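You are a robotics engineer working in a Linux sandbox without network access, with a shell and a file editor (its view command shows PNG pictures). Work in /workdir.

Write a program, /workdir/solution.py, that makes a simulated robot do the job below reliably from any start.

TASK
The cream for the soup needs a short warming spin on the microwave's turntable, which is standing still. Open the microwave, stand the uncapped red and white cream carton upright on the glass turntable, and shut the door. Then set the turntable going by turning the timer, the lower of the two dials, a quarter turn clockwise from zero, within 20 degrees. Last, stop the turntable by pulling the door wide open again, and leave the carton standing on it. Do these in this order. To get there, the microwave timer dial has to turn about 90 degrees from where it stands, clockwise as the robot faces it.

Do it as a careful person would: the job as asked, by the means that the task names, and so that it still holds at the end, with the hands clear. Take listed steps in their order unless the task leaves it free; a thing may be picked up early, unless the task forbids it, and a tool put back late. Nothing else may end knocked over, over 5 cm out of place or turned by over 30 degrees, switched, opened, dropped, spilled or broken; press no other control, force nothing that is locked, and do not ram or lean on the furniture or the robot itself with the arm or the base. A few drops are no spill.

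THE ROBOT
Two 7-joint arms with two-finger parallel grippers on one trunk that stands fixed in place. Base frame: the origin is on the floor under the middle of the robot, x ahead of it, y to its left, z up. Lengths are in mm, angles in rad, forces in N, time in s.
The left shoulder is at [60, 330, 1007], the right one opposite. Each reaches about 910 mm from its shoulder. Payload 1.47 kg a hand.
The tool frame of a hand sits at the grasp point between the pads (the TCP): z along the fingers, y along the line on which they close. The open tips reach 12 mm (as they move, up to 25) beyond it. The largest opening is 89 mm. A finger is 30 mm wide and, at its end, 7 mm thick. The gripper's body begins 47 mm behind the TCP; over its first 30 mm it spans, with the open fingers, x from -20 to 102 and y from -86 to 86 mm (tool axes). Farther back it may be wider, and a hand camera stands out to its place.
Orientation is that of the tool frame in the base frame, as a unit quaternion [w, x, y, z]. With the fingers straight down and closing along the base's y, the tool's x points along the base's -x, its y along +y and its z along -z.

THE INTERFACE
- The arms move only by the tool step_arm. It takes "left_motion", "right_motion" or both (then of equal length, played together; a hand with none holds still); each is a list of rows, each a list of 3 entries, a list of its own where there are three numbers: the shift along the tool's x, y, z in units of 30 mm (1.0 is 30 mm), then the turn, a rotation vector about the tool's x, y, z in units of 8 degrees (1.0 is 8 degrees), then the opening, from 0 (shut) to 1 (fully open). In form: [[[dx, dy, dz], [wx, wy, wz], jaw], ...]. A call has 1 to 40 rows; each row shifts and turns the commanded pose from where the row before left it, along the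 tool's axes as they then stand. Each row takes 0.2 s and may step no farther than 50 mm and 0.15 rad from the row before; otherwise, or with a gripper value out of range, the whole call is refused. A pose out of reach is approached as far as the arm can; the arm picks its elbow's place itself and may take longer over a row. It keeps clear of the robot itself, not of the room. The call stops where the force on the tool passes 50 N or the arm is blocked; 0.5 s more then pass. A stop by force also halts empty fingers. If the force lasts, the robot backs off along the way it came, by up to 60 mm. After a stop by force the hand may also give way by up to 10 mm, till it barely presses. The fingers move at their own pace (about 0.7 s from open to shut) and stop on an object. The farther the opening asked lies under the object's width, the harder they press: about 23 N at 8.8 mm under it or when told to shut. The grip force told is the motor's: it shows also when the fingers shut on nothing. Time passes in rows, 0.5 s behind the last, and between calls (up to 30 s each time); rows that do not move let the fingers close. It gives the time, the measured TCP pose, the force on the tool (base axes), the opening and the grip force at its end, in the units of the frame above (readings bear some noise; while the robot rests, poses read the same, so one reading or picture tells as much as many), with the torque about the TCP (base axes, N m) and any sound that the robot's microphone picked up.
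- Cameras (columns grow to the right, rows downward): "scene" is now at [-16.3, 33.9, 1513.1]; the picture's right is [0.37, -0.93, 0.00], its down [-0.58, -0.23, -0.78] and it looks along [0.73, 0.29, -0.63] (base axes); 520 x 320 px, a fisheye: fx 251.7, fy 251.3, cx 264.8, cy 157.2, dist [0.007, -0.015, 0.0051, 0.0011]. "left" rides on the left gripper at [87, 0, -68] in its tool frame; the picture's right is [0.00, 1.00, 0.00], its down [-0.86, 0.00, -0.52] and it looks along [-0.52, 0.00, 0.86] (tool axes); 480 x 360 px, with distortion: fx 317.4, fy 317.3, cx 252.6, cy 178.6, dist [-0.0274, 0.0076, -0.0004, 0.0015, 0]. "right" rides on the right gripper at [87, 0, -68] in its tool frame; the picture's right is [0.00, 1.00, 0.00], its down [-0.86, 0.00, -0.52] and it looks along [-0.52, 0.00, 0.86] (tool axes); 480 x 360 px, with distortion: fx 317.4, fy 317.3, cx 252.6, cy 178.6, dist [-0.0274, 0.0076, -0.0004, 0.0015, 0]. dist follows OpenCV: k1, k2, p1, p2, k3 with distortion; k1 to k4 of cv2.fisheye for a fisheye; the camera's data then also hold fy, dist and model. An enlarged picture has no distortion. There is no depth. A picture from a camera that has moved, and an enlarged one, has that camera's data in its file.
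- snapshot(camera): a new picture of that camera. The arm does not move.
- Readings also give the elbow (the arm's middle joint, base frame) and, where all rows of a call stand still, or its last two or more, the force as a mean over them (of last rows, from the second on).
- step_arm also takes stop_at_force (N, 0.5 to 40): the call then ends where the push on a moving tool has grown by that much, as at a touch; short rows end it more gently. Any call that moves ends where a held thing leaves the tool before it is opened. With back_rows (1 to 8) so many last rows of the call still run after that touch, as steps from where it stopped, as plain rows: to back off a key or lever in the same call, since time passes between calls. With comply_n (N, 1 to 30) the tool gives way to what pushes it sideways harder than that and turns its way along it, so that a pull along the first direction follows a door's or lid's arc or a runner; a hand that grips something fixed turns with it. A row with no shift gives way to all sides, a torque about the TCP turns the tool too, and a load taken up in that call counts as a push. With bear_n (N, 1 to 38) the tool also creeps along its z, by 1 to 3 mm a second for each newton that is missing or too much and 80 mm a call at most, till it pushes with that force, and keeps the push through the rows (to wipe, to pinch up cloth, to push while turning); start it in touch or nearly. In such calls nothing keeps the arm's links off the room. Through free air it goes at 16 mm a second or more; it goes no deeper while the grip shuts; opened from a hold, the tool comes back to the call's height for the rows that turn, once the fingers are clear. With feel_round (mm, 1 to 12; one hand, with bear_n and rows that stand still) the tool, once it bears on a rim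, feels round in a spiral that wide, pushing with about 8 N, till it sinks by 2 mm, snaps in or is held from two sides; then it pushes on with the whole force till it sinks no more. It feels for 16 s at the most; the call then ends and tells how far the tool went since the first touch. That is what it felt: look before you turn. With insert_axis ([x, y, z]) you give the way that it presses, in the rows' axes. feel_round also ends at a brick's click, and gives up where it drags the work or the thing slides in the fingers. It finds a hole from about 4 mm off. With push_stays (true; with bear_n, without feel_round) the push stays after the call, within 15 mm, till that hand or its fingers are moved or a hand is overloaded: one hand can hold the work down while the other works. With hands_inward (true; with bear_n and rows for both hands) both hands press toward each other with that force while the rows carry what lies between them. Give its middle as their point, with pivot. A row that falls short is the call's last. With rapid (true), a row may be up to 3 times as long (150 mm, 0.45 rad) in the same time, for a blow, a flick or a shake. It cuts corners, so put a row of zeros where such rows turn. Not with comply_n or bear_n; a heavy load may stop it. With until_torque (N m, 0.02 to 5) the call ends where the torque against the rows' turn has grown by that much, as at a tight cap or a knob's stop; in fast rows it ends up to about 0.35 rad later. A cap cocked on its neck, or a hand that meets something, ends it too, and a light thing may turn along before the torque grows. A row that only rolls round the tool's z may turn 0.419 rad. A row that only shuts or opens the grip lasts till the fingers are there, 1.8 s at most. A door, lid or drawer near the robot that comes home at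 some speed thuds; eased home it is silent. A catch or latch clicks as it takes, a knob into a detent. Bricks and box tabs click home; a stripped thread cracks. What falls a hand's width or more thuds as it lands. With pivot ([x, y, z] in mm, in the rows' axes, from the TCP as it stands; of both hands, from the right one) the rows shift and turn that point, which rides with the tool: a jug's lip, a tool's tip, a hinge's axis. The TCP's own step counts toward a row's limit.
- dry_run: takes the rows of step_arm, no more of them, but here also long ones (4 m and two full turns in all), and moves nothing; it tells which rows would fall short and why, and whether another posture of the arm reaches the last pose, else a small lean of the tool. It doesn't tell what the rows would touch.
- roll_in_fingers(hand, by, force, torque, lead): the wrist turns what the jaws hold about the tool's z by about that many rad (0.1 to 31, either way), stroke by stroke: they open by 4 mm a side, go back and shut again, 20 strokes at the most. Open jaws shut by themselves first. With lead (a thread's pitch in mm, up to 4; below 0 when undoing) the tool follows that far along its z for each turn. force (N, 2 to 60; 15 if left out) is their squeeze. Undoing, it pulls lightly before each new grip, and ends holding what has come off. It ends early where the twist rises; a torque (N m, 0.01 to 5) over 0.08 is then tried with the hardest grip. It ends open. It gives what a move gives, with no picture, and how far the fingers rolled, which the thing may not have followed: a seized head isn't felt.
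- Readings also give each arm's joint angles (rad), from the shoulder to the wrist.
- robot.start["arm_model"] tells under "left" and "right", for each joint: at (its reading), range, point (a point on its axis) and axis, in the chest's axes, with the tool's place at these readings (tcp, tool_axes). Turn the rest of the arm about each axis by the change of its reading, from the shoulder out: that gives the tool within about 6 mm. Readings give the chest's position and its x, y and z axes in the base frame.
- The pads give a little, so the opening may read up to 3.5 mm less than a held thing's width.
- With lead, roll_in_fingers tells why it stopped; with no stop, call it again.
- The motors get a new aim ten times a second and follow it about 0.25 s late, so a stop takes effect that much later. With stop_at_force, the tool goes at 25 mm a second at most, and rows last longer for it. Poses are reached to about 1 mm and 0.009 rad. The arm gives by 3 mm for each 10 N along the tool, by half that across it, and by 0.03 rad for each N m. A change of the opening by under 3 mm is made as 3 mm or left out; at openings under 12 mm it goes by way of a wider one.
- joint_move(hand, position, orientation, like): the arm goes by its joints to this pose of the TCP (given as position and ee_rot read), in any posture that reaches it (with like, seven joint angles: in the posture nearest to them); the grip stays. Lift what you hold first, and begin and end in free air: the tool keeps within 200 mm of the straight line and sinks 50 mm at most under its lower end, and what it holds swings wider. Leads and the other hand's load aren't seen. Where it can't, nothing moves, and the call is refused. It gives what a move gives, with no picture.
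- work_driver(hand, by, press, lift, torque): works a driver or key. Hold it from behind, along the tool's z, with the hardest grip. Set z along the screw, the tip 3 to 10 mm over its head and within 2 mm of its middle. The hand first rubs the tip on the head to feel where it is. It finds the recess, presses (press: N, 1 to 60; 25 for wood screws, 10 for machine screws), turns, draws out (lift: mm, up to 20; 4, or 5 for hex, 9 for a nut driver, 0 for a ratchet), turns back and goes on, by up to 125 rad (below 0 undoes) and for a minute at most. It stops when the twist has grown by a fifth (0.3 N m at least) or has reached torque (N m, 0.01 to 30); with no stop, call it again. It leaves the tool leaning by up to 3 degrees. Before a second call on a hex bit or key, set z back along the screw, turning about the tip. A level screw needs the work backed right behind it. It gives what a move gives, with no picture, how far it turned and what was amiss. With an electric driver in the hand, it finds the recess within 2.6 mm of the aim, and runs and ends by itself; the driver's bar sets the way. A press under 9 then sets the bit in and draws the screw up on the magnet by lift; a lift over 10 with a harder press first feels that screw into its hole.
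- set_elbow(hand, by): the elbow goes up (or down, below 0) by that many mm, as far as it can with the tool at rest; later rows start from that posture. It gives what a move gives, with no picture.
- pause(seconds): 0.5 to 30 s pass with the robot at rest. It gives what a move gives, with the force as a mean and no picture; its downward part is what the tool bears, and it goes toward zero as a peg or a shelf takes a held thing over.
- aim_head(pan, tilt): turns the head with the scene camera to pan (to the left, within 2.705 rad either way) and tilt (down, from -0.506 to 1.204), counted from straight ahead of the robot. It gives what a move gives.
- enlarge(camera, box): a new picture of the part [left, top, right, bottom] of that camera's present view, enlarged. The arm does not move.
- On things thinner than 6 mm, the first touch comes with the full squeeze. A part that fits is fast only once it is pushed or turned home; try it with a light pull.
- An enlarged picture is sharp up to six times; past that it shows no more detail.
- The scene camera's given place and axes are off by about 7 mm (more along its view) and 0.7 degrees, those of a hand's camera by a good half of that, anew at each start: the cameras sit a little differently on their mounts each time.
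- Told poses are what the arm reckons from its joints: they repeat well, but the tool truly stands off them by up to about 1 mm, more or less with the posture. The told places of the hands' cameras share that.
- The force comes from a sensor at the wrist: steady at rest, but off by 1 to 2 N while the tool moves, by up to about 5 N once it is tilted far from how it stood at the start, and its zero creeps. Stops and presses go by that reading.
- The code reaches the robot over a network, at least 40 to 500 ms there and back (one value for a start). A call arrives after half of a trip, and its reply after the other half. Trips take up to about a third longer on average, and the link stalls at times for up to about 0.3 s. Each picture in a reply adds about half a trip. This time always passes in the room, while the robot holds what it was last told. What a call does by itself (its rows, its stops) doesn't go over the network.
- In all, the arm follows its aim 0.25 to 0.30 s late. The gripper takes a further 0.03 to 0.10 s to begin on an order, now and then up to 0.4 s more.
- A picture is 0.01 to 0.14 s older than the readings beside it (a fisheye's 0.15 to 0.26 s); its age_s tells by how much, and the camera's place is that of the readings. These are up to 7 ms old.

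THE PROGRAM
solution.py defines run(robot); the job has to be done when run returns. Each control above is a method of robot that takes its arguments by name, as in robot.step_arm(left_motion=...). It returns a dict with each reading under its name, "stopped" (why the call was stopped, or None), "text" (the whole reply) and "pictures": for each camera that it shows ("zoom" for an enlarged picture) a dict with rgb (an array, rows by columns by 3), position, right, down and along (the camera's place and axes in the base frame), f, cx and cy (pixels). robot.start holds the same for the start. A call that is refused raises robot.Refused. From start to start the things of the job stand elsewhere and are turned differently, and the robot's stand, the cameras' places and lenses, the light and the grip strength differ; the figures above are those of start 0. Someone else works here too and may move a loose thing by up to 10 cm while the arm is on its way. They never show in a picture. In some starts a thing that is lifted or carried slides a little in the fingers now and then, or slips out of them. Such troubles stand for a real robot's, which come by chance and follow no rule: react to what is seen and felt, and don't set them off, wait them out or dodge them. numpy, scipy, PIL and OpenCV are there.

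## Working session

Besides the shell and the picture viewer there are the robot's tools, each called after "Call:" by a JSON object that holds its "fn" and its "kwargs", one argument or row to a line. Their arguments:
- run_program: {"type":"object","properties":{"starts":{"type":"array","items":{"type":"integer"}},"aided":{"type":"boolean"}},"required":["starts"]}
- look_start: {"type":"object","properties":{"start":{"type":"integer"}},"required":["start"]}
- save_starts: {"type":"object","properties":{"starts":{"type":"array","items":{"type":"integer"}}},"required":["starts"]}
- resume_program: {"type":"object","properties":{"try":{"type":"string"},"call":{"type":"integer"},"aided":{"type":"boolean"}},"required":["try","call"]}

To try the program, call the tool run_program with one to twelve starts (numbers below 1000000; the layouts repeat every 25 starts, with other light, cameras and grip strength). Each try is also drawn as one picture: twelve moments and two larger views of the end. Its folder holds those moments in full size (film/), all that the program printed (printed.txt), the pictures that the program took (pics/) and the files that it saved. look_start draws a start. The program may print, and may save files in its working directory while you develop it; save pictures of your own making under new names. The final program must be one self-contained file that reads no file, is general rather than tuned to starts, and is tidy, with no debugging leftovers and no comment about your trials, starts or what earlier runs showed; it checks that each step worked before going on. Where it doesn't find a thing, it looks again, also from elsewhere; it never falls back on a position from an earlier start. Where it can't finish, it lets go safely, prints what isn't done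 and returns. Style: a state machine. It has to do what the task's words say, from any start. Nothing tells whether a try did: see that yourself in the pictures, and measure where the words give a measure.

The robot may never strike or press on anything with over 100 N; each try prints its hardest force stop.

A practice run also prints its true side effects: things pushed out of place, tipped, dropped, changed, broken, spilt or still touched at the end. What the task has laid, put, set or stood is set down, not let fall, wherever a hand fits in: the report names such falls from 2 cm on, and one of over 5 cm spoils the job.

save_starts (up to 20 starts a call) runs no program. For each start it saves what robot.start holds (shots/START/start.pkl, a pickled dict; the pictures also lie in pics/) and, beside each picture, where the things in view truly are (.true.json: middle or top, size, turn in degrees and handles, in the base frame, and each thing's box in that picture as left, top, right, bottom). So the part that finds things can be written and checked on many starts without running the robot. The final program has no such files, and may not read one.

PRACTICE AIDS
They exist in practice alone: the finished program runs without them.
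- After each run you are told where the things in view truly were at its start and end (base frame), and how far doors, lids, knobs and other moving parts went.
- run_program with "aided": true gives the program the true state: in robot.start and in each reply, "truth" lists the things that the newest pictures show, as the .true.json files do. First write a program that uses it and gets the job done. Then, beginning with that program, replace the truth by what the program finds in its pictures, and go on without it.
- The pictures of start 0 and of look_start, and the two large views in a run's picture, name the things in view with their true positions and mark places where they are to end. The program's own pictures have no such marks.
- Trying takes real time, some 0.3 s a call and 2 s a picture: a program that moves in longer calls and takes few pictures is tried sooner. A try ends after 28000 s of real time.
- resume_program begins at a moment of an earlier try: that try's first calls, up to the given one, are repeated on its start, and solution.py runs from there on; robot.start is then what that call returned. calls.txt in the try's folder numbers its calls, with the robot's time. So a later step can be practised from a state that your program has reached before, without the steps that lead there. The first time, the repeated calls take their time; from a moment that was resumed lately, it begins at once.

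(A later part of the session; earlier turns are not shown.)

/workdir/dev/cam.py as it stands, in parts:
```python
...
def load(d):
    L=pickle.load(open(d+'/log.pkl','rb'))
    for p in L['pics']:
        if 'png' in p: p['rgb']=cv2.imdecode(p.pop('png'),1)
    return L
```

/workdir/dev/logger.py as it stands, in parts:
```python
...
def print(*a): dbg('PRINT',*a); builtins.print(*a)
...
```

```bash
cd /workdir && cat runs/009_start0/debug.txt
```

```text
   0.0 == find_oven
   2.1     route #-1 left 2
   3.5     route #-1 right 2
   5.7    JOINT ERR 0.45 right [ 1.04 -0.14 -0.39  1.27 -0.06  2.   -2.51] [ 1.03 -0.83 -0.47  1.37 -0.56  2.46 -2.19] [ 0.58 -0.68 -0.47  1.42 -0.4   2.3  -2.5 ]
   5.7     route #-1 right 2
  11.7     learn #2 True scene  ([653.  270.5 905.9] 0.8) [ 0.   -0.24 -0.53  0.38  0.02 -0.03]
  11.7     learn #3 True left fingers ([653.  270.5 905.9] 0.8) [-3.97  5.78 -2.27 -0.1  -0.09  0.  ]
  11.7     learn #4 True right fingers ([653.  270.5 905.9] 0.8) [ 0.82  1.82 -1.39 -0.07  0.14  0.19]
  11.7 == check
  14.3     door_scores #6 0 0.82
  15.9     standing_cartons #7 [[([536.4 457.2 904.7] 79.5), 0.37], [([532.4 453.6 906.5] 133.5), 0.18], [([535.4 456.9 904.9] -3.6), 0.17]]
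  15.9     standing_cartons #8 [[([531.5 452.1 906.4] 80.4), 0.87]]
  15.9     carton_at #8 ([-118.9  183.3    0. ] 79.6)
  15.9 == measure_oven
  15.9     plan #8 ViewPath right m1.40 [  0.  15. 340.  10. -57.]
  15.9     route #8 right 2
  23.4     learn #9 True right  ([651.5 258.  909.8] 0.2) [ 0.58  1.83 -1.4  -0.06  0.24  0.16]
  26.1     learn #10 True right  ([651.1 258.  909.8] 0.1) [ 0.5   1.91 -1.44 -0.01  0.28  0.17]
  26.1 == shift_carton
  26.1     plan #10 LoadPath right m1.00 [ -16.    2. -103. -243.   -3. -161.   -2.  168.    0.]
  26.1     plan #10 ShiftPath left m1.15 [-100.   54.   -6.   34.   20.]
  26.1     route #10 right 2
  35.6     route #10 left 2
  37.4    JOINT ERR 0.42 left [ 1.01 -0.83 -0.47  1.38 -0.56  2.45 -2.2 ] [ 1.47 -0.96 -0.92  1.18 -0.55  2.26 -1.87] [ 1.16 -0.55 -1.27  1.23 -0.14  2.1  -2.28]
  37.4     route #10 left 2
  42.2     standing_cartons #11 [[([532.6 445.5 912. ] 78.6), 0.96]]
  42.2     carton_at #11 ([-118.2  187.7    0. ] 78.5)
  43.9     standing_cartons #12 [[([532.9 445.2 910.3] 78.6), 0.96]]
  43.9     carton_at #12 ([-117.9  187.4    0. ] 78.5)
  45.5     standing_cartons #13 [[([532.9 444.9 909.7] 78.6), 0.93]]
  45.5     carton_at #13 ([-117.9  187.1    0. ] 78.5)
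  51.6     carton_sag #14 [2.30, 0.90]
  57.6     carton_sag #15 [1.32, 0.90]
  60.4     carton_sag #16 [2.33, 0.89]
  63.5    step left stopped in row 10 (left hand): the force on the tool changed [477.4, -107.6, 1006.6] [0.0, 0.2, 0.0] 54.8 
  66.6 == check
  66.6     route #16 left 2
  73.8     door_scores #18 0 0.81
  75.7     standing_cartons #19 [[([ 479.2 -109.6  909.9] 75.6), 0.55], [([ 478.8 -109.3  910.1] 161.4), 0.39], [([782.5 489.1 910. ] 25.8), 0.16]]
  75.7     standing_cartons #20 [[([ 475.9 -111.1  910.6] 74.1), 0.89]]
  75.7     carton_at #20 ([-175.9 -368.7    0. ] 74.0)
  75.7 == open_door
  75.7     plan #20 DoorPath left m1.40 [ 48. -37. 165.  -0.  -1.  -4.]
  75.7     route #20 left 2
  88.2     learn #21 True left  ([650.2 259.2 909.4] 0.2) [-4.14  6.18 -2.41  0.12 -0.    0.03]
  88.2     standing_cartons #22 [[([ 479.4 -108.6  908.9] 76.2), 0.54], [([ 475.9 -107.6  911.8] 163.8), 0.40], [([783.1 489.9 910.6] 24.3), 0.17]]
  88.2     standing_cartons #23 [[([ 476.5 -110.4  909.2] 73.8), 0.88]]
  88.2     carton_at #23 ([-174.9 -369.1    0. ] 73.6)
 105.5 == check
 105.5     route #23 left 2
 107.5    JOINT ERR 0.39 left [ 1.23 -1.56 -0.94  2.2  -0.44  1.75 -1.03] [ 1.13 -1.19 -0.7   1.78 -0.5   2.1  -1.61] [ 0.74 -0.89 -0.77  1.82 -0.27  1.94 -1.97]
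 107.5     route #23 left 2
 110.1     door_scores #25 91 0.71
 111.8     standing_cartons #27 [[([874.    7.9 961.6] -0.9), 0.00]]
 111.8     carton_at #27 None
 111.8     standing_cartons #27 [[([ 478.1 -108.3  910.3] 75.6), 0.55], [([ 476.7 -108.3  911.5] 161.4), 0.39], [([787.8 493.6 910.1] 29.7), 0.16]]
 111.8     standing_cartons #28 [[([ 476.  -110.2  909.7] 74.1), 0.90]]
 111.8     carton_at #28 ([-175.4 -368.9    0. ] 73.9)
 111.8 == load_carton
 111.8     plan #28 LoadPath right m1.00 [ -16.    2. -148. -238.  -10. -148.   -7.  179.   -8.]
 111.8     route #28 right 2
 128.0     standing_cartons #29 [[([ 475.4 -111.   911.2] 73.5), 0.79]]
 128.0     carton_at #29 ([-176.  -369.6    0. ] 73.3)
 129.9     standing_cartons #30 [[([ 475.4 -111.   910.3] 73.5), 0.71]]
 129.9     carton_at #30 ([-176.  -369.6    0. ] 73.3)
 131.5     standing_cartons #31 [[([ 476.1 -111.   909.8] 73.5), 0.65]]
 131.5     carton_at #31 ([-175.3 -369.6    0. ] 73.3)
 139.3     carton_sag #32 [0.68, 0.48]
 143.0     carton_sag #33 [0.50, 0.52]
 152.3     carton_sag #34 [-0.14, 0.64]
 154.6    step right stopped in row 7 (right hand): the force on the tool changed [830.9, 77.9, 1015.7] [0.8, 0.1, 0.6] 54.8 
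 160.9 == check
 160.9     route #34 right 2
 172.7     door_scores #36 91 0.71
 174.4     standing_cartons #38 [[([825.8  78.1 962. ] 81.3), 0.78]]
 174.4     carton_at #38 ([ 175.  -181.7   52. ] 81.1)
 174.4 == shut_door
 174.4     plan #38 DoorPath left m1.40 [ 47. -38. 165.  -0.   0.  -1.]
 174.4     route #38 left 2
 178.1    JOINT ERR 0.36 left [ 1.01 -0.82 -0.47  1.37 -0.55  2.45 -2.2 ] [ 1.12 -1.21 -0.69  1.8  -0.51  2.09 -1.58] [ 0.76 -0.93 -0.76  1.83 -0.3   1.94 -1.92]
 178.1     route #38 left 2
 180.7    JOINT ERR 0.42 left [ 0.9  -1.16 -0.86  2.03 -0.3   1.8  -1.54] [ 1.23 -1.6  -0.92  2.22 -0.46  1.74 -0.97] [ 0.92 -1.18 -0.99  2.25 -0.17  1.59 -1.35]
 180.7     route #38 left 2
 181.6    JOINT ERR 0.42 left [ 0.92 -1.18 -0.99  2.25 -0.17  1.59 -1.35] [ 1.23 -1.6  -0.92  2.22 -0.46  1.74 -0.97] [ 0.92 -1.18 -0.99  2.25 -0.17  1.58 -1.35]
 181.6     route #38 left 2
 182.7    JOINT ERR 0.42 left [ 0.92 -1.18 -0.99  2.25 -0.17  1.58 -1.35] [ 1.23 -1.6  -0.92  2.22 -0.46  1.74 -0.97] [ 0.92 -1.18 -0.99  2.25 -0.17  1.58 -1.35]
 182.7     route #38 left 2
 183.6    JOINT ERR 0.42 left [ 0.92 -1.18 -0.99  2.25 -0.17  1.58 -1.35] [ 1.23 -1.6  -0.92  2.22 -0.46  1.74 -0.97] [ 0.92 -1.18 -0.99  2.25 -0.17  1.58 -1.35]
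 183.6     route #38 left 2
 184.6    JOINT ERR 0.42 left [ 0.92 -1.18 -0.99  2.25 -0.17  1.58 -1.35] [ 1.23 -1.6  -0.92  2.22 -0.46  1.74 -0.97] [ 0.92 -1.18 -0.99  2.25 -0.17  1.58 -1.35]
 184.6 PRINT Trouble in shut_door: the left arm found no free way
 184.6 == let_go
 184.6 == check
 184.6     route #38 left 2
 188.6     door_scores #40 91 0.70
 190.4     standing_cartons #42 [[([825.5  78.1 962.2] 81.3), 0.78]]
 190.4     carton_at #42 ([ 174.7 -181.7   52. ] 81.1)
 190.4 == shut_door
 190.4     plan #42 DoorPath left m1.40 [ 46.  -6. 157.  -5.  -1.  -5.]
 190.4     route #42 left 2
 195.9    JOINT ERR 0.33 left [ 0.94 -1.04 -0.77  1.8  -0.39  2.01 -1.81] [ 1.23 -1.56 -0.97  2.2  -0.43  1.74 -1.07] [ 1.01 -1.23 -1.03  2.22 -0.21  1.62 -1.36]
 195.9     route #42 left 2
 196.8    JOINT ERR 0.33 left [ 1.01 -1.23 -1.03  2.22 -0.21  1.62 -1.36] [ 1.23 -1.56 -0.97  2.2  -0.43  1.74 -1.07] [ 1.01 -1.23 -1.03  2.22 -0.21  1.62 -1.36]
 196.8     route #42 left 2
 197.7    JOINT ERR 0.33 left [ 1.01 -1.23 -1.03  2.22 -0.21  1.62 -1.36] [ 1.23 -1.56 -0.97  2.2  -0.43  1.74 -1.07] [ 1.01 -1.23 -1.03  2.22 -0.21  1.62 -1.36]
 197.7     route #42 left 2
 198.7    JOINT ERR 0.33 left [ 1.01 -1.23 -1.03  2.22 -0.21  1.62 -1.36] [ 1.23 -1.56 -0.97  2.2  -0.43  1.74 -1.07] [ 1.01 -1.23 -1.03  2.22 -0.21  1.62 -1.36]
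 198.7     route #42 left 2
 199.6    JOINT ERR 0.33 left [ 1.01 -1.23 -1.03  2.22 -0.21  1.62 -1.36] [ 1.23 -1.56 -0.97  2.2  -0.43  1.74 -1.07] [ 1.01 -1.23 -1.03  2.22 -0.21  1.62 -1.36]
 199.6     route #42 left 2
 200.4    JOINT ERR 0.33 left [ 1.01 -1.23 -1.03  2.22 -0.21  1.62 -1.36] [ 1.23 -1.56 -0.97  2.2  -0.43  1.74 -1.07] [ 1.01 -1.23 -1.03  2.22 -0.21  1.62 -1.36]
 200.4 PRINT Trouble in shut_door: the left arm found no free way
 200.4 == let_go
 200.4 == check
 200.4     route #42 left 2
 204.4     door_scores #44 91 0.70
 206.0     standing_cartons #46 [[([825.5  78.1 962.2] 81.3), 0.78]]
 206.0     carton_at #46 ([ 174.7 -181.7   52. ] 81.1)
 206.0 == shut_door
 206.0     plan #46 DoorPath left m1.40 [ 47. -11. 164.   0.  -0.  -2.]
 206.0     route #46 left 2
 225.7    step left stopped in row 13 (left hand): the force on the tool changed [609.5, -57.4, 1073.9] [-2.4, 0.8, -0.2] 12.1 : click
stopped in row 13 (left hand): t
 228.3 == check
 228.3     route #46 left 2
 237.9     door_scores #48 0 0.82
 237.9 == set_timer
 237.9     plan #48 DialPath right m1.01 [ 89. -26.]
 237.9     route #48 right 2
 244.8     ridge_angle #50 0 23.9
 257.0     ridge_angle #52 97 26.0
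 257.0 == check
 257.0     route #52 right 3
 263.7    JOINT ERR 0.58 right [ 0.79 -0.86 -0.06  1.94 -1.24  1.23 -1.21] [ 0.84 -1.21  0.06  1.71 -0.82  1.66 -1.41] [ 1.42 -1.11  0.26  1.66 -1.25  2.09 -1.2 ]
 263.7     route #52 right 2
 268.7     door_scores #54 0 0.72
 268.7 == open_door
 268.7     plan #54 DoorPath left m1.40 [ 48. -10. 165.   0.  -0.   0.]
 268.7     route #54 left 2
 280.2     learn #55 True left  ([650.1 259.8 909.5] 0.2) [-4.31  6.2  -2.4   0.14  0.07  0.02]
 295.7 == check
 295.7     route #55 left 2
 299.7     door_scores #57 92 0.76
 301.5     standing_cartons #59 [[([829.3  80.5 960.9] 8.1), 0.83]]
 301.5     carton_at #59 ([ 178.6 -179.8   52. ] 7.9)
 301.5 == finish
 301.5 PRINT Done: the carton has had its spin, and stands on the turntable behind the open door.
```

View /workdir/runs/009_start0/film.png

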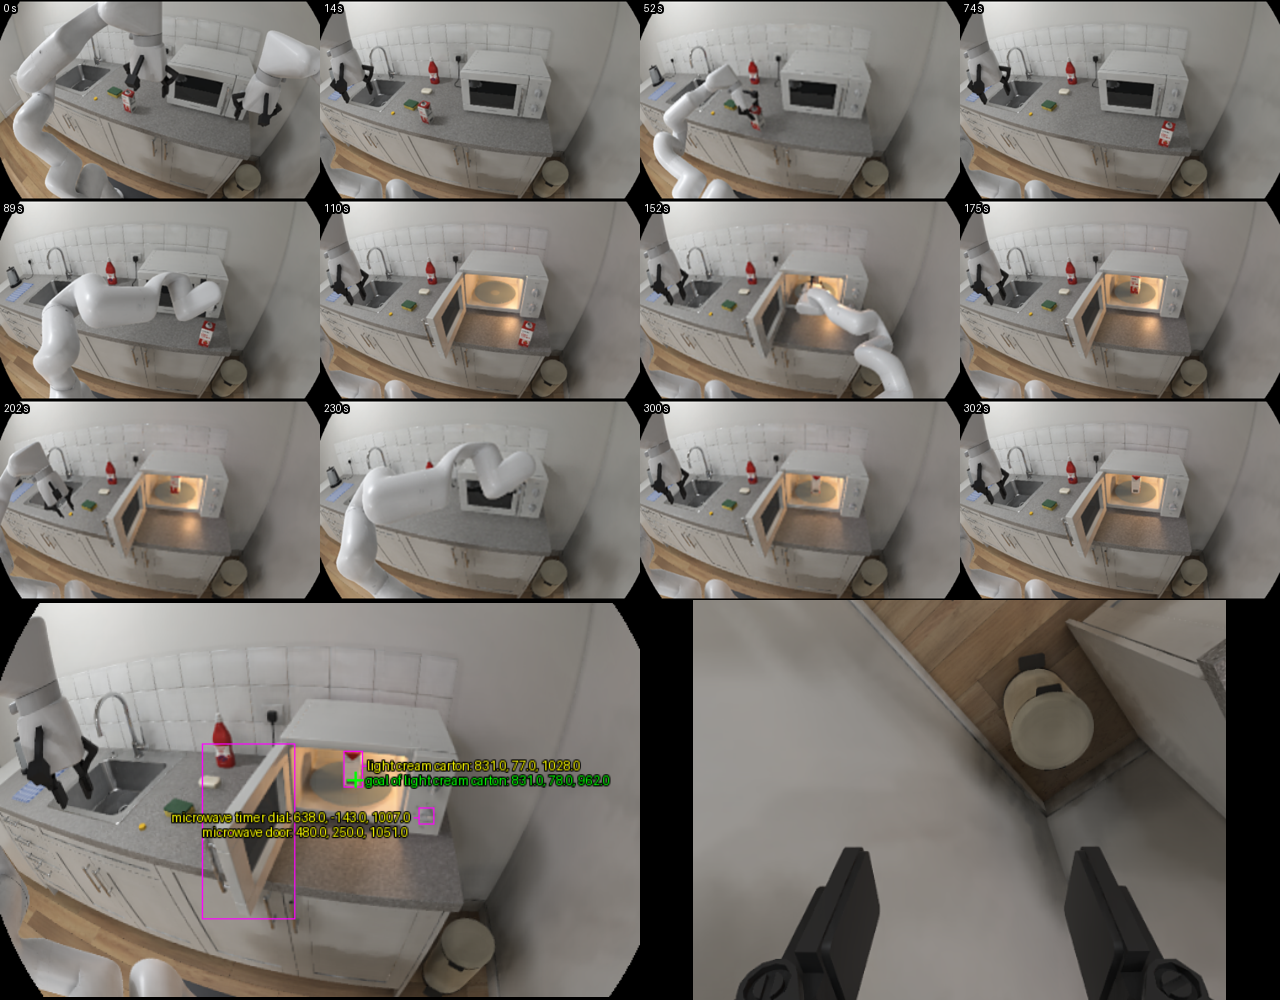

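```bash
cd /workdir && cat runs/009_start11/debug.txt
```

```text
   0.0 == find_oven
   2.7     route #-1 left 2
   6.3     route #-1 right 3
  24.0     learn #2 True scene  ([ 569.6 -346.7  912.2] -44.5) [ 0.    0.12  0.3  -0.14  0.02 -0.03]
  24.0     learn #3 True left fingers ([ 569.6 -346.7  912.2] -44.5) [-3.51 -4.65 -0.85  0.1  -0.04  0.15]
  24.0     learn #4 True right fingers ([ 569.6 -346.7  912.2] -44.5) [ 1.48 -1.57 -1.1   0.    0.09  0.09]
  24.0 == check
  27.9     door_scores #6 1 0.72
  30.4     standing_cartons #7 [[([ 611.2 -105.9  913.8] 2.1), 0.52], [([ 609.2 -105.   912.3] 90.0), 0.25], [([ 834.4 -277.1  912.2] 165.0), 0.17]]
  30.4     standing_cartons #8 [[([ 607.7 -107.2  912.5] -1.5), 0.85]]
  30.4     carton_at #8 ([-140.8  197.3    0. ] 43.0)
  30.4 == measure_oven
  30.4     plan #8 ViewPath right m1.40 [ -0.  15. 340.  28.  53.]
  30.4     route #8 right 2
  37.2     learn #9 True right  ([ 572.4 -348.5  909.4] -44.7) [ 1.38 -1.71 -1.04 -0.07  0.13  0.07]
  40.6     learn #10 True right  ([ 572.6 -348.5  909.6] -44.8) [ 1.38 -1.76 -1.02 -0.11  0.14  0.11]
  40.6 == shift_carton
  40.6     plan #10 LoadPath right m0.76 [ 102.    1.  -94. -263.   82. -221.   63.  154.   28.]
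  40.6     plan #10 ShiftPath left m1.16 [-47.  25. -31.   8.  24.]
  40.6     route #10 right 2
  53.8     route #10 left 2
  61.8     standing_cartons #11 [[([ 616.  -108.9  909.9] -1.5), 0.80]]
  61.8     carton_at #11 ([-138.   200.7    0. ] 43.3)
  64.0     standing_cartons #12 [[([ 616.  -108.9  910.2] -0.9), 0.81]]
  64.0     carton_at #12 ([-138.   200.7    0. ] 43.9)
  66.1     standing_cartons #13 [[([ 616.  -108.9  910.3] -0.9), 0.98]]
  66.1     carton_at #13 ([-138.   200.7    0. ] 43.9)
  73.0     carton_sag #14 [0.22, 0.95]
  79.7     carton_sag #15 [-0.13, 0.97]
  83.0     carton_sag #16 [-0.34, 0.98]
  86.5    step left stopped in row 10 (left hand): the force on the tool changed [193.4, -487.0, 1006.2] [0.2, -2.6, 1.8] 54.5 
  90.3 == check
  90.3     route #16 left 2
  97.8     door_scores #18 1 0.72
 100.3     standing_cartons #19 [[([ 195.2 -488.9  909. ] 145.2), 0.48], [([ 194.9 -487.7  908.5] 58.5), 0.24], [([ 841.  -280.   908.1] 164.7), 0.16]]
 100.3     standing_cartons #20 [[([ 191.7 -485.4  911.5] 148.5), 0.77]]
 100.3     carton_at #20 ([-174.2 -365.4    0. ] 193.3)
 100.3 == open_door
 100.3     plan #20 DoorPath right m1.17 [ 50.  41. 155.   1.   0.  16.]
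 100.3     route #20 right 2
 109.2     learn #21 True right  ([ 572.5 -348.9  909.3] -44.9) [ 1.57 -1.63 -1.07 -0.04  0.07  0.14]
 109.2     standing_cartons #22 [[([ 194.3 -487.6  908.3] 151.2), 0.42], [([ 194.6 -487.6  907.1] 59.4), 0.24], [([ 192.8 -486.2  909. ] 23.7), 0.23]]
 109.2     standing_cartons #23 [[([ 191.9 -487.1  909.1] 147.9), 0.66]]
 109.2     carton_at #23 ([-172.2 -366.5    0. ] 192.8)
 128.3 == check
 128.3     route #23 right 3
 139.4     door_scores #25 92 0.63
 141.9     standing_cartons #27 [[([ 550.  -682.   961.3] 120.0), 0.00]]
 141.9     carton_at #27 None
 141.9     standing_cartons #27 [[([ 194.6 -488.2  909.7] 145.2), 0.48], [([ 192.8 -484.2  911.9] 30.6), 0.24], [([ 193.4 -486.4  909.7] 91.2), 0.18]]
 141.9     standing_cartons #28 [[([ 191.  -484.7  911.8] 148.5), 0.78]]
 141.9     carton_at #28 ([-174.6 -365.4    0. ] 193.4)
 141.9 == load_carton
 141.9     plan #28 LoadPath right m0.81 [ 103.    1.  -95. -268.   75. -198.   65.  156.   29.]
 141.9     route #28 right 3
 158.0     standing_cartons #29 [[([ 192.8 -485.6  909.8] 147.6), 0.53]]
 158.0     carton_at #29 ([-172.7 -364.8    0. ] 192.5)
 160.4     standing_cartons #30 [[([ 192.8 -485.6  909.6] 148.5), 0.66]]
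 160.4     carton_at #30 ([-172.7 -364.8    0. ] 193.4)
 162.5     standing_cartons #31 [[([ 192.8 -485.9  909.9] 149.1), 0.50]]
 162.5     carton_at #31 ([-172.5 -365.     0. ] 194.0)
 171.1     carton_sag #32 [0.18, 0.65]
 174.5     carton_sag #33 [-0.38, 0.58]
 183.4     carton_sag #34 [-0.56, 0.68]
 186.2    step right stopped in row 7 (right hand): the force on the tool changed [556.5, -586.2, 1015.2] [-0.3, 0.1, -0.3] 54.8 
 192.1 == check
 192.1     route #34 right 6
 199.9    JOINT ERR 0.56 right [ 1.49  0.05 -1.6   2.35  0.26  2.34 -2.54] [ 1.39 -0.15 -1.43  2.59  0.74  2.45 -2.36] [ 0.83 -0.03 -0.87  2.58  0.72  2.53 -2.48]
 199.9     route #34 right 3
 210.1     door_scores #36 92 0.62
 212.6     standing_cartons #38 [[([ 557.2 -586.1  959.8] 73.2), 0.90]]
 212.6     carton_at #38 ([ 156.5 -178.9   52. ] 118.1)
 212.6 == shut_door
 212.6     plan #38 DoorPath right m1.18 [ 50.  37. 155.   0.   0.  16.]
 212.6     route #38 right 3
 239.7    step right stopped in row 13 (right hand): the force on the tool change [320.8, -546.0, 1065.0] [-1.7, 1.3, -0.7] 11.9 : click
stopped in row 13 (right hand): 
 242.9 == check
 242.9     route #38 right 2
 248.1     door_scores #40 1 0.73
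 248.1 == set_timer
 248.1     plan #40 DialPath right m1.10 [173. -34.]
 248.1     route #40 right 3
 252.8    JOINT ERR 0.47 right [ 1.02 -0.83 -0.47  1.37 -0.55  2.45 -2.2 ] [ 0.44 -0.77 -0.45  1.72 -1.1   1.93 -2.05] [ 0.91 -0.94 -0.45  1.7  -1.4   2.28 -1.94]
 252.8     route #40 right 3
 257.1    JOINT ERR 0.52 right [ 0.32 -0.91 -0.47  1.92 -1.64  1.55 -1.79] [-0.14 -0.94 -0.51  2.17 -1.99  0.93 -1.64] [-0.65 -0.76 -0.34  2.13 -1.84  0.56 -1.49]
 257.1     route #40 right 3
 263.7     ridge_angle #42 0 11.6
 277.6     ridge_angle #44 96 61.2
 277.6 == check
 277.6     route #44 right 3
 282.3    JOINT ERR 0.28 right [-0.38 -1.26 -1.39  2.46 -2.53 -0.35 -1.31] [-0.02 -1.16 -1.16  2.19 -2.06  0.36 -1.51] [-0.13 -0.91 -1.2   2.12 -2.15  0.14 -1.24]
 282.3     route #44 right 2
 284.2    JOINT ERR 0.42 right [-0.13 -0.91 -1.2   2.12 -2.15  0.14 -1.24] [ 0.16 -0.89 -1.01  1.94 -1.75  0.72 -1.47] [-0.21 -0.51 -1.    1.93 -1.44  0.3  -1.46]
 284.2     route #44 right 2
 291.3     door_scores #46 0 0.60
 291.3 == open_door
 291.3     plan #46 DoorPath right m1.19 [ 50.  28. 154.   0.  -1.  16.]
 291.3     route #46 right 2
 299.0     learn #47 True right  ([ 572.5 -349.1  909.4] -44.9) [ 1.64 -1.66 -1.06 -0.06  0.03  0.15]
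 315.9 == check
 315.9     route #47 right 3
 326.2     door_scores #49 92 0.63
 328.7     standing_cartons #51 [[([ 555.6 -620.2  960.6] 167.7), 0.72]]
 328.7     carton_at #51 ([ 179.4 -204.    52. ] 212.6)
 328.7 == finish
 328.7 PRINT Done: the carton has had its spin, and stands on the turntable behind the open door.
```

```bash
cd /workdir && cat > dev/jm.py <<'E'
import pickle,glob,numpy as np,sys
np.set_printoptions(precision=2,suppress=True,linewidth=220)
rows=[]
for f in sorted(glob.glob('runs/00[789]_*/log.pkl')+glob.glob('runs/0[1-9]*/log.pkl')):
    L=pickle.load(open(f,'rb'))
    prev=L['start']
    for c,kw,r in L['log']:
        if c=='joint_move':
            h=kw['hand']; q0=np.array(prev[h+'_joint angles']); q1=np.array(r[h+'_joint angles']); lk=np.array(kw['like'])
            rows.append((f,h,q0,lk,q1,r['clock']-prev['clock'],r['text']))
        if 'left_position' in r: prev=r
e=np.array([np.abs(r[4]-r[3]).max() for r in rows])
print(len(e),np.histogram(e,[0,.01,.02,.04,.06,.1,.15,.2,.25,.3,.4,.5,.7,1,9]))
if len(sys.argv)>1:
  for r,x in zip(rows,e):
    if sys.argv[1] in r[0]: print('%.2f'%x,r[1][0],r[2],r[3],r[4]-r[3],'%.1f'%r[5])
print(rows[-1][6][:900])
E
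python3 dev/jm.py 009_start0
```

```text
381 (array([ 54, 114,  79,  40,  34,  11,   4,   1,   4,   8,  21,   4,   1,   6]), array([0.  , 0.01, 0.02, 0.04, 0.06, 0.1 , 0.15, 0.2 , 0.25, 0.3 , 0.4 , 0.5 , 0.7 , 1.  , 9.  ]))
0.02 l [ 1.3  -0.45 -0.51  1.47 -0.24  2.06 -2.42] [ 1.03 -0.83 -0.47  1.37 -0.56  2.46 -2.19] [-0.02  0.   -0.01 -0.    0.01 -0.   -0.01] 1.4
0.45 r [ 1.04 -0.14 -0.39  1.27 -0.06  2.   -2.51] [ 1.03 -0.83 -0.47  1.37 -0.56  2.46 -2.19] [-0.45  0.15 -0.    0.05  0.16 -0.16 -0.31] 2.2
0.02 r [ 0.58 -0.68 -0.47  1.42 -0.4   2.3  -2.5 ] [ 1.03 -0.83 -0.47  1.37 -0.56  2.46 -2.19] [-0.02  0.   -0.    0.    0.   -0.01 -0.01] 2.2
0.01 r [ 1.01 -0.82 -0.47  1.37 -0.56  2.45 -2.2 ] [ 1.02 -0.68 -0.38  1.65 -0.6   1.89 -2.2 ] [-0.01  0.01 -0.   -0.    0.    0.   -0.  ] 3.4
0.03 r [ 1.02 -0.67 -0.38  1.64 -0.6   1.9  -2.2 ] [ 1.03 -0.53 -0.28  1.92 -0.64  1.33 -2.2 ] [-0.03  0.01  0.02 -0.    0.01 -0.   -0.01] 1.5
0.02 r [ 1.   -0.53 -0.27  1.92 -0.63  1.33 -2.21] [ 1.04 -0.39 -0.19  2.19 -0.69  0.77 -2.2 ] [-0.02  0.    0.02 -0.    0.01  0.   -0.  ] 1.7
0.03 r [ 1.02  0.09  0.09  1.62 -0.78  1.32 -1.64] [ 1.02 -0.37 -0.19  1.49 -0.67  1.89 -1.91] [-0.03 -0.    0.02  0.    0.01 -0.01 -0.01] 7.8
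0.02 r [ 0.99 -0.37 -0.17  1.5  -0.66  1.88 -1.93] [ 1.03 -0.83 -0.47  1.37 -0.56  2.46 -2.19] [-0.02  0.    0.    0.    0.01 -0.01 -0.01] 1.7
0.42 l [ 1.01 -0.83 -0.47  1.38 -0.56  2.45 -2.2 ] [ 1.47 -0.96 -0.92  1.18 -0.55  2.26 -1.87] [-0.32  0.41 -0.35  0.04  0.42 -0.16 -0.41] 1.8
0.01 l [ 1.16 -0.55 -1.27  1.23 -0.14  2.1  -2.28] [ 1.54 -0.82 -1.32  1.11 -0.34  2.08 -1.91] [ 0.   -0.01  0.01  0.   -0.01  0.    0.01] 1.5
0.00 l [ 1.54 -0.83 -1.31  1.11 -0.36  2.08 -1.9 ] [ 1.93 -1.09 -1.37  0.99 -0.55  2.06 -1.54] [ 0.  0. -0.  0. -0.  0.  0.] 1.4
0.03 l [ 2.58 -0.9  -1.43  1.54 -0.45  1.26 -0.83] [ 2.07 -0.88 -1.11  1.48 -0.49  1.66 -1.28] [-0.03  0.03 -0.01  0.01  0.03 -0.02 -0.02] 1.5
0.03 l [ 2.04 -0.85 -1.12  1.5  -0.46  1.63 -1.3 ] [ 1.55 -0.85 -0.79  1.43 -0.52  2.06 -1.74] [-0.03  0.03 -0.01  0.    0.03 -0.02 -0.03] 2.3
0.01 l [ 1.51 -0.83 -0.8   1.43 -0.5   2.04 -1.76] [ 1.03 -0.83 -0.47  1.37 -0.56  2.46 -2.19] [-0.01  0.   -0.   -0.    0.01 -0.   -0.01] 2.2
0.05 l [ 1.02 -0.83 -0.47  1.37 -0.55  2.46 -2.2 ] [ 1.05 -0.63 -0.46  1.46 -0.58  2.12 -1.52] [-0.05  0.01  0.01  0.01  0.02 -0.02 -0.02] 4.4
0.06 l [ 1.   -0.62 -0.45  1.46 -0.56  2.1  -1.54] [ 1.09 -0.44 -0.45  1.54 -0.6   1.78 -0.85] [-0.06  0.02  0.03 -0.    0.03 -0.01 -0.02] 1.7
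0.10 l [ 1.02 -0.42 -0.42  1.54 -0.57  1.77 -0.87] [ 1.12 -0.25 -0.44  1.63 -0.62  1.44 -0.17] [-0.1   0.01  0.07 -0.    0.03 -0.01 -0.02] 1.7
0.15 l [ 1.02 -0.24 -0.36  1.63 -0.59  1.43 -0.19] [ 1.16 -0.05 -0.42  1.72 -0.65  1.1   0.51] [-0.15  0.01  0.15 -0.    0.01 -0.   -0.01] 1.6
0.05 l [ 1.   -0.05 -0.28  1.72 -0.63  1.1   0.5 ] [ 1.19  0.14 -0.41  1.81 -0.67  0.77  1.18] [-0.04 -0.    0.05 -0.   -0.01  0.    0.01] 1.8
0.39 l [ 1.23 -1.56 -0.94  2.2  -0.44  1.75 -1.03] [ 1.13 -1.19 -0.7   1.78 -0.5   2.1  -1.61] [-0.39  0.3  -0.07  0.04  0.23 -0.17 -0.36] 2.0
0.02 l [ 0.74 -0.89 -0.77  1.82 -0.27  1.94 -1.97] [ 1.03 -0.83 -0.47  1.37 -0.56  2.46 -2.19] [-0.02  0.    0.    0.01  0.01 -0.01 -0.01] 1.4
0.05 r [ 1.01 -0.83 -0.47  1.37 -0.56  2.45 -2.2 ] [ 0.98 -0.74 -0.32  1.58 -0.71  2.28 -1.45] [-0.05  0.01  0.01  0.01  0.01 -0.02 -0.03] 5.4
0.06 r [ 0.94 -0.73 -0.3   1.59 -0.69  2.26 -1.48] [ 0.95 -0.66 -0.17  1.79 -0.86  2.11 -0.7 ] [-0.06  0.01  0.03  0.    0.02 -0.02 -0.02] 1.8
0.02 r [ 0.89 -0.65 -0.14  1.79 -0.84  2.09 -0.72] [ 0.93 -0.58 -0.01  1.99 -1.01  1.94  0.05] [ 0.02 -0.   -0.01 -0.   -0.01  0.01  0.01] 1.7
0.01 r [ 0.95 -0.58 -0.03  1.99 -1.02  1.95  0.06] [ 0.9  -0.49  0.14  2.2  -1.17  1.77  0.81] [ 0.    0.   -0.   -0.   -0.    0.01  0.  ] 1.8
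0.01 r [ 0.9  -0.49  0.14  2.2  -1.17  1.78  0.81] [ 0.87 -0.41  0.29  2.41 -1.32  1.6   1.56] [-0.01 -0.    0.01  0.    0.   -0.    0.  ] 1.7
0.05 r [ 0.86 -0.41  0.3   2.41 -1.32  1.6   1.56] [ 0.84 -0.33  0.44  2.61 -1.47  1.43  2.31] [ 0.05  0.01 -0.04  0.   -0.01  0.02  0.  ] 1.8
0.06 r [ 0.76  0.56  0.23  1.71 -1.96  1.26  2.28] [ 0.81  0.33  0.12  1.65 -1.72  1.46  1.54] [-0.05  0.    0.06  0.   -0.01  0.01 -0.  ] 1.7
0.09 r [ 0.76  0.33  0.18  1.65 -1.74  1.47  1.53] [ 0.85  0.1  -0.    1.59 -1.49  1.66  0.79] [-0.09 -0.    0.09  0.01 -0.01  0.01  0.  ] 1.9
0.03 r [ 0.77  0.1   0.09  1.6  -1.5   1.67  0.8 ] [ 0.9  -0.13 -0.12  1.54 -1.26  1.86  0.05] [-0.03 -0.    0.02  0.01  0.   -0.    0.  ] 1.8
0.10 r [ 0.87 -0.14 -0.09  1.54 -1.26  1.85  0.05] [ 0.94 -0.37 -0.24  1.48 -1.02  2.06 -0.7 ] [-0.1   0.01  0.06  0.    0.03 -0.03 -0.02] 1.8
0.03 r [ 0.84 -0.36 -0.18  1.49 -0.99  2.03 -0.72] [ 0.99 -0.6  -0.35  1.43 -0.79  2.26 -1.44] [-0.03  0.    0.01  0.01  0.01 -0.01 -0.01] 1.7
0.01 r [ 0.96 -0.6  -0.34  1.43 -0.78  2.25 -1.46] [ 1.03 -0.83 -0.47  1.37 -0.56  2.46 -2.19] [-0.01  0.   -0.   -0.    0.01 -0.   -0.01] 1.7
0.36 l [ 1.01 -0.82 -0.47  1.37 -0.55  2.45 -2.2 ] [ 1.12 -1.21 -0.69  1.8  -0.51  2.09 -1.58] [-0.36  0.28 -0.07  0.03  0.21 -0.15 -0.33] 3.7
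0.10 l [ 0.76 -0.93 -0.76  1.83 -0.3   1.94 -1.92] [ 0.99 -1.27 -0.84  2.02 -0.38  1.84 -1.44] [-0.1   0.1  -0.02  0.01  0.08 -0.04 -0.1 ] 1.3
0.42 l [ 0.9  -1.16 -0.86  2.03 -0.3   1.8  -1.54] [ 1.23 -1.6  -0.92  2.22 -0.46  1.74 -0.97] [-0.31  0.42 -0.07  0.03  0.3  -0.15 -0.38] 1.3
0.42 l [ 0.92 -1.18 -0.99  2.25 -0.17  1.59 -1.35] [ 1.23 -1.6  -0.92  2.22 -0.46  1.74 -0.97] [-0.31  0.42 -0.07  0.03  0.3  -0.15 -0.39] 0.9
0.42 l [ 0.92 -1.18 -0.99  2.25 -0.17  1.58 -1.35] [ 1.23 -1.6  -0.92  2.22 -0.46  1.74 -0.97] [-0.31  0.42 -0.07  0.03  0.3  -0.15 -0.39] 1.1
0.42 l [ 0.92 -1.18 -0.99  2.25 -0.17  1.58 -1.35] [ 1.23 -1.6  -0.92  2.22 -0.46  1.74 -0.97] [-0.31  0.42 -0.07  0.03  0.3  -0.15 -0.39] 0.9
0.42 l [ 0.92 -1.18 -0.99  2.25 -0.17  1.58 -1.35] [ 1.23 -1.6  -0.92  2.22 -0.46  1.74 -0.97] [-0.31  0.42 -0.07  0.03  0.3  -0.15 -0.39] 1.0
0.02 l [ 0.92 -1.18 -0.99  2.25 -0.17  1.58 -1.35] [ 0.98 -1.01 -0.73  1.81 -0.36  2.02 -1.77] [-0.02  0.01 -0.    0.    0.01 -0.01 -0.01] 1.4
0.01 l [ 0.96 -1.   -0.73  1.81 -0.35  2.01 -1.78] [ 1.03 -0.83 -0.47  1.37 -0.56  2.46 -2.19] [-0.01  0.   -0.   -0.01  0.01 -0.   -0.  ] 1.4
0.19 l [ 1.02 -0.83 -0.47  1.37 -0.56  2.46 -2.2 ] [ 1.12 -1.19 -0.72  1.78 -0.5   2.1  -1.63] [-0.19  0.15 -0.05  0.02  0.11 -0.09 -0.18] 4.2
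0.33 l [ 0.94 -1.04 -0.77  1.8  -0.39  2.01 -1.81] [ 1.23 -1.56 -0.97  2.2  -0.43  1.74 -1.07] [-0.22  0.33 -0.06  0.03  0.22 -0.12 -0.29] 1.3
0.33 l [ 1.01 -1.23 -1.03  2.22 -0.21  1.62 -1.36] [ 1.23 -1.56 -0.97  2.2  -0.43  1.74 -1.07] [-0.22  0.33 -0.06  0.03  0.22 -0.12 -0.29] 0.9
0.33 l [ 1.01 -1.23 -1.03  2.22 -0.21  1.62 -1.36] [ 1.23 -1.56 -0.97  2.2  -0.43  1.74 -1.07] [-0.22  0.33 -0.06  0.03  0.22 -0.12 -0.29] 0.9
0.33 l [ 1.01 -1.23 -1.03  2.22 -0.21  1.62 -1.36] [ 1.23 -1.56 -0.97  2.2  -0.43  1.74 -1.07] [-0.22  0.33 -0.06  0.03  0.22 -0.12 -0.29] 1.0
0.33 l [ 1.01 -1.23 -1.03  2.22 -0.21  1.62 -1.36] [ 1.23 -1.56 -0.97  2.2  -0.43  1.74 -1.07] [-0.22  0.33 -0.06  0.03  0.22 -0.12 -0.29] 0.9
0.33 l [ 1.01 -1.23 -1.03  2.22 -0.21  1.62 -1.36] [ 1.23 -1.56 -0.97  2.2  -0.43  1.74 -1.07] [-0.22  0.33 -0.06  0.03  0.22 -0.12 -0.29] 0.8
0.05 l [ 1.01 -1.23 -1.03  2.22 -0.21  1.62 -1.36] [ 1.02 -1.03 -0.75  1.8  -0.38  2.04 -1.78] [-0.05  0.04 -0.01  0.01  0.03 -0.02 -0.05] 1.4
0.02 l [ 0.97 -0.99 -0.76  1.8  -0.35  2.02 -1.82] [ 1.03 -0.83 -0.47  1.37 -0.56  2.46 -2.19] [-0.02  0.01  0.    0.    0.01 -0.01 -0.02] 1.4
0.02 l [ 1.01 -0.82 -0.47  1.37 -0.56  2.45 -2.21] [ 0.97 -1.   -0.73  1.81 -0.36  2.02 -1.78] [-0.02  0.02 -0.   -0.    0.01 -0.   -0.02] 4.2
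0.01 l [ 0.96 -0.99 -0.74  1.81 -0.35  2.02 -1.8 ] [ 0.94 -1.18 -1.    2.24 -0.17  1.59 -1.36] [-0.01  0.01  0.    0.    0.01 -0.   -0.01] 1.3
0.19 l [ 0.27  0.15  0.59  1.8  -0.88  0.85  1.32] [ 0.42 -0.04  0.38  1.71 -0.82  1.17  0.62] [-0.19 -0.01  0.18  0.01  0.01 -0.01 -0.01] 1.7
0.02 l [ 0.23 -0.05  0.56  1.72 -0.81  1.16  0.61] [ 0.57 -0.24  0.17  1.63 -0.75  1.5  -0.08] [-0.02 -0.    0.02  0.    0.01 -0.   -0.  ] 1.7
0.01 l [ 0.55 -0.24  0.18  1.63 -0.75  1.49 -0.09] [ 0.73 -0.44 -0.05  1.54 -0.69  1.82 -0.79] [-0.01  0.    0.   -0.    0.01 -0.   -0.  ] 1.7
0.03 l [ 0.72 -0.44 -0.04  1.54 -0.68  1.81 -0.79] [ 0.88 -0.63 -0.26  1.46 -0.62  2.14 -1.49] [-0.03  0.01  0.01  0.    0.02 -0.01 -0.01] 1.7
0.00 l [ 0.84 -0.63 -0.25  1.46 -0.61  2.13 -1.5 ] [ 1.03 -0.83 -0.47  1.37 -0.56  2.46 -2.19] [ 0. -0.  0.  0.  0. -0.  0.] 1.7
0.03 r [ 1.01 -0.82 -0.47  1.37 -0.55  2.46 -2.2 ] [ 1.03 -0.34 -0.37  1.85 -1.19  1.9  -2.2 ] [-0.03  0.01  0.02 -0.    0.01 -0.   -0.  ] 3.9
0.03 r [ 1.   -0.33 -0.35  1.85 -1.18  1.89 -2.21] [ 1.05  0.15 -0.27  2.34 -1.83  1.34 -2.2 ] [-0.03 -0.    0.03  0.   -0.01  0.   -0.  ] 1.7
0.05 r [ 0.69 -0.18 -0.29  2.4  -2.08  0.39 -0.82] [ 0.74 -0.52 -0.18  2.17 -1.66  0.81 -1.02] [-0.05  0.    0.03 -0.    0.01 -0.03 -0.  ] 2.7
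0.00 r [ 0.69 -0.52 -0.15  2.17 -1.64  0.79 -1.02] [ 0.79 -0.87 -0.06  1.94 -1.24  1.24 -1.21] [-0.  0. -0. -0.  0. -0. -0.] 2.2
0.58 r [ 0.79 -0.86 -0.06  1.94 -1.24  1.23 -1.21] [ 0.84 -1.21  0.06  1.71 -0.82  1.66 -1.41] [ 0.58  0.09  0.2  -0.05 -0.43  0.43  0.21] 1.8
0.02 r [ 1.42 -1.11  0.26  1.66 -1.25  2.09 -1.2 ] [ 1.22 -0.97 -0.11  1.52 -0.91  2.28 -1.69] [-0.02  0.   -0.    0.    0.01 -0.01 -0.01] 2.2
0.01 r [ 1.2  -0.97 -0.11  1.52 -0.89  2.26 -1.71] [ 1.03 -0.83 -0.47  1.37 -0.56  2.46 -2.19] [-0.01  0.    0.    0.    0.   -0.01 -0.01] 1.6
0.01 l [ 1.03 -0.83 -0.47  1.37 -0.56  2.46 -2.19] [ 0.93 -0.64 -0.31  1.46 -0.61  2.13 -1.5 ] [-0.01  0.01  0.   -0.    0.    0.   -0.  ] 3.7
0.02 l [ 0.92 -0.63 -0.31  1.45 -0.61  2.13 -1.5 ] [ 0.82 -0.44 -0.15  1.54 -0.66  1.81 -0.8 ] [-0.02  0.    0.01 -0.    0.01 -0.   -0.01] 1.8
0.02 l [ 0.8  -0.44 -0.14  1.54 -0.65  1.81 -0.81] [ 0.72 -0.25  0.01  1.62 -0.71  1.48 -0.11] [ 0.02  0.   -0.02 -0.   -0.    0.01  0.  ] 1.7
0.11 l [ 0.74 -0.25 -0.01  1.62 -0.71  1.49 -0.11] [ 0.62 -0.05  0.16  1.71 -0.76  1.16  0.58] [ 0.11  0.   -0.11  0.   -0.    0.    0.  ] 1.8
0.03 l [ 0.73 -0.05  0.06  1.71 -0.76  1.16  0.58] [ 0.51  0.14  0.32  1.79 -0.81  0.84  1.27] [ 0.03  0.   -0.03 -0.    0.    0.   -0.  ] 1.6
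0.03 l [ 0.95 -1.26 -0.98  2.26 -0.22  1.59 -1.27] [ 0.99 -1.05 -0.73  1.82 -0.39  2.02 -1.73] [-0.03  0.02 -0.    0.    0.02 -0.01 -0.02] 1.5
0.01 l [ 0.96 -1.03 -0.73  1.82 -0.37  2.01 -1.75] [ 1.03 -0.83 -0.47  1.37 -0.56  2.46 -2.19] [-0.01  0.   -0.   -0.    0.01 -0.01 -0.01] 1.4
clock: 324.8
left_position: [228.9, 481.2, 1300.8]
left_ee_rot: [0.002, -0.347, 0.938, -0.001]
left_ft_force: [-0.3, -0.2, 0.4]
left_wrist_torque: [0.02, -0.05, 0.01]
left_finger_gap: 88.7
left_finger_force: 0.1
left_joint angles: [1.012, -0.822, -0.471, 1.374, -0.553, 2.452, -2.201]
left_elbow: [-17.0, 498.1, 1241.0]
right_position: [228.3, -482.0, 1300.3]
right_ee_rot: [0.0, 0.344, 0.939, 0.004]
right_ft_force: [-0.4, 0.1, -0.1]
right_wrist_torque: [-0.02, -0.07, 0.0]
right_finger_gap: 43.2
right_finger_force: 0.0
right_joint angles: [1.033, -0.833, -0.471, 1.37, -0.557, 2.463, -2.19]
right_elbow: [-14.1, -500.9, 1239.1]
chest position: [-0.2, -0.0, 1007.2]
chest axes: [[1.0, 0.0, 0.0], [0.0, 1.0, 0.0001], [0.0, -0.0001, 1.0]]
head pan, tilt: [-0.654, 0.686]
```

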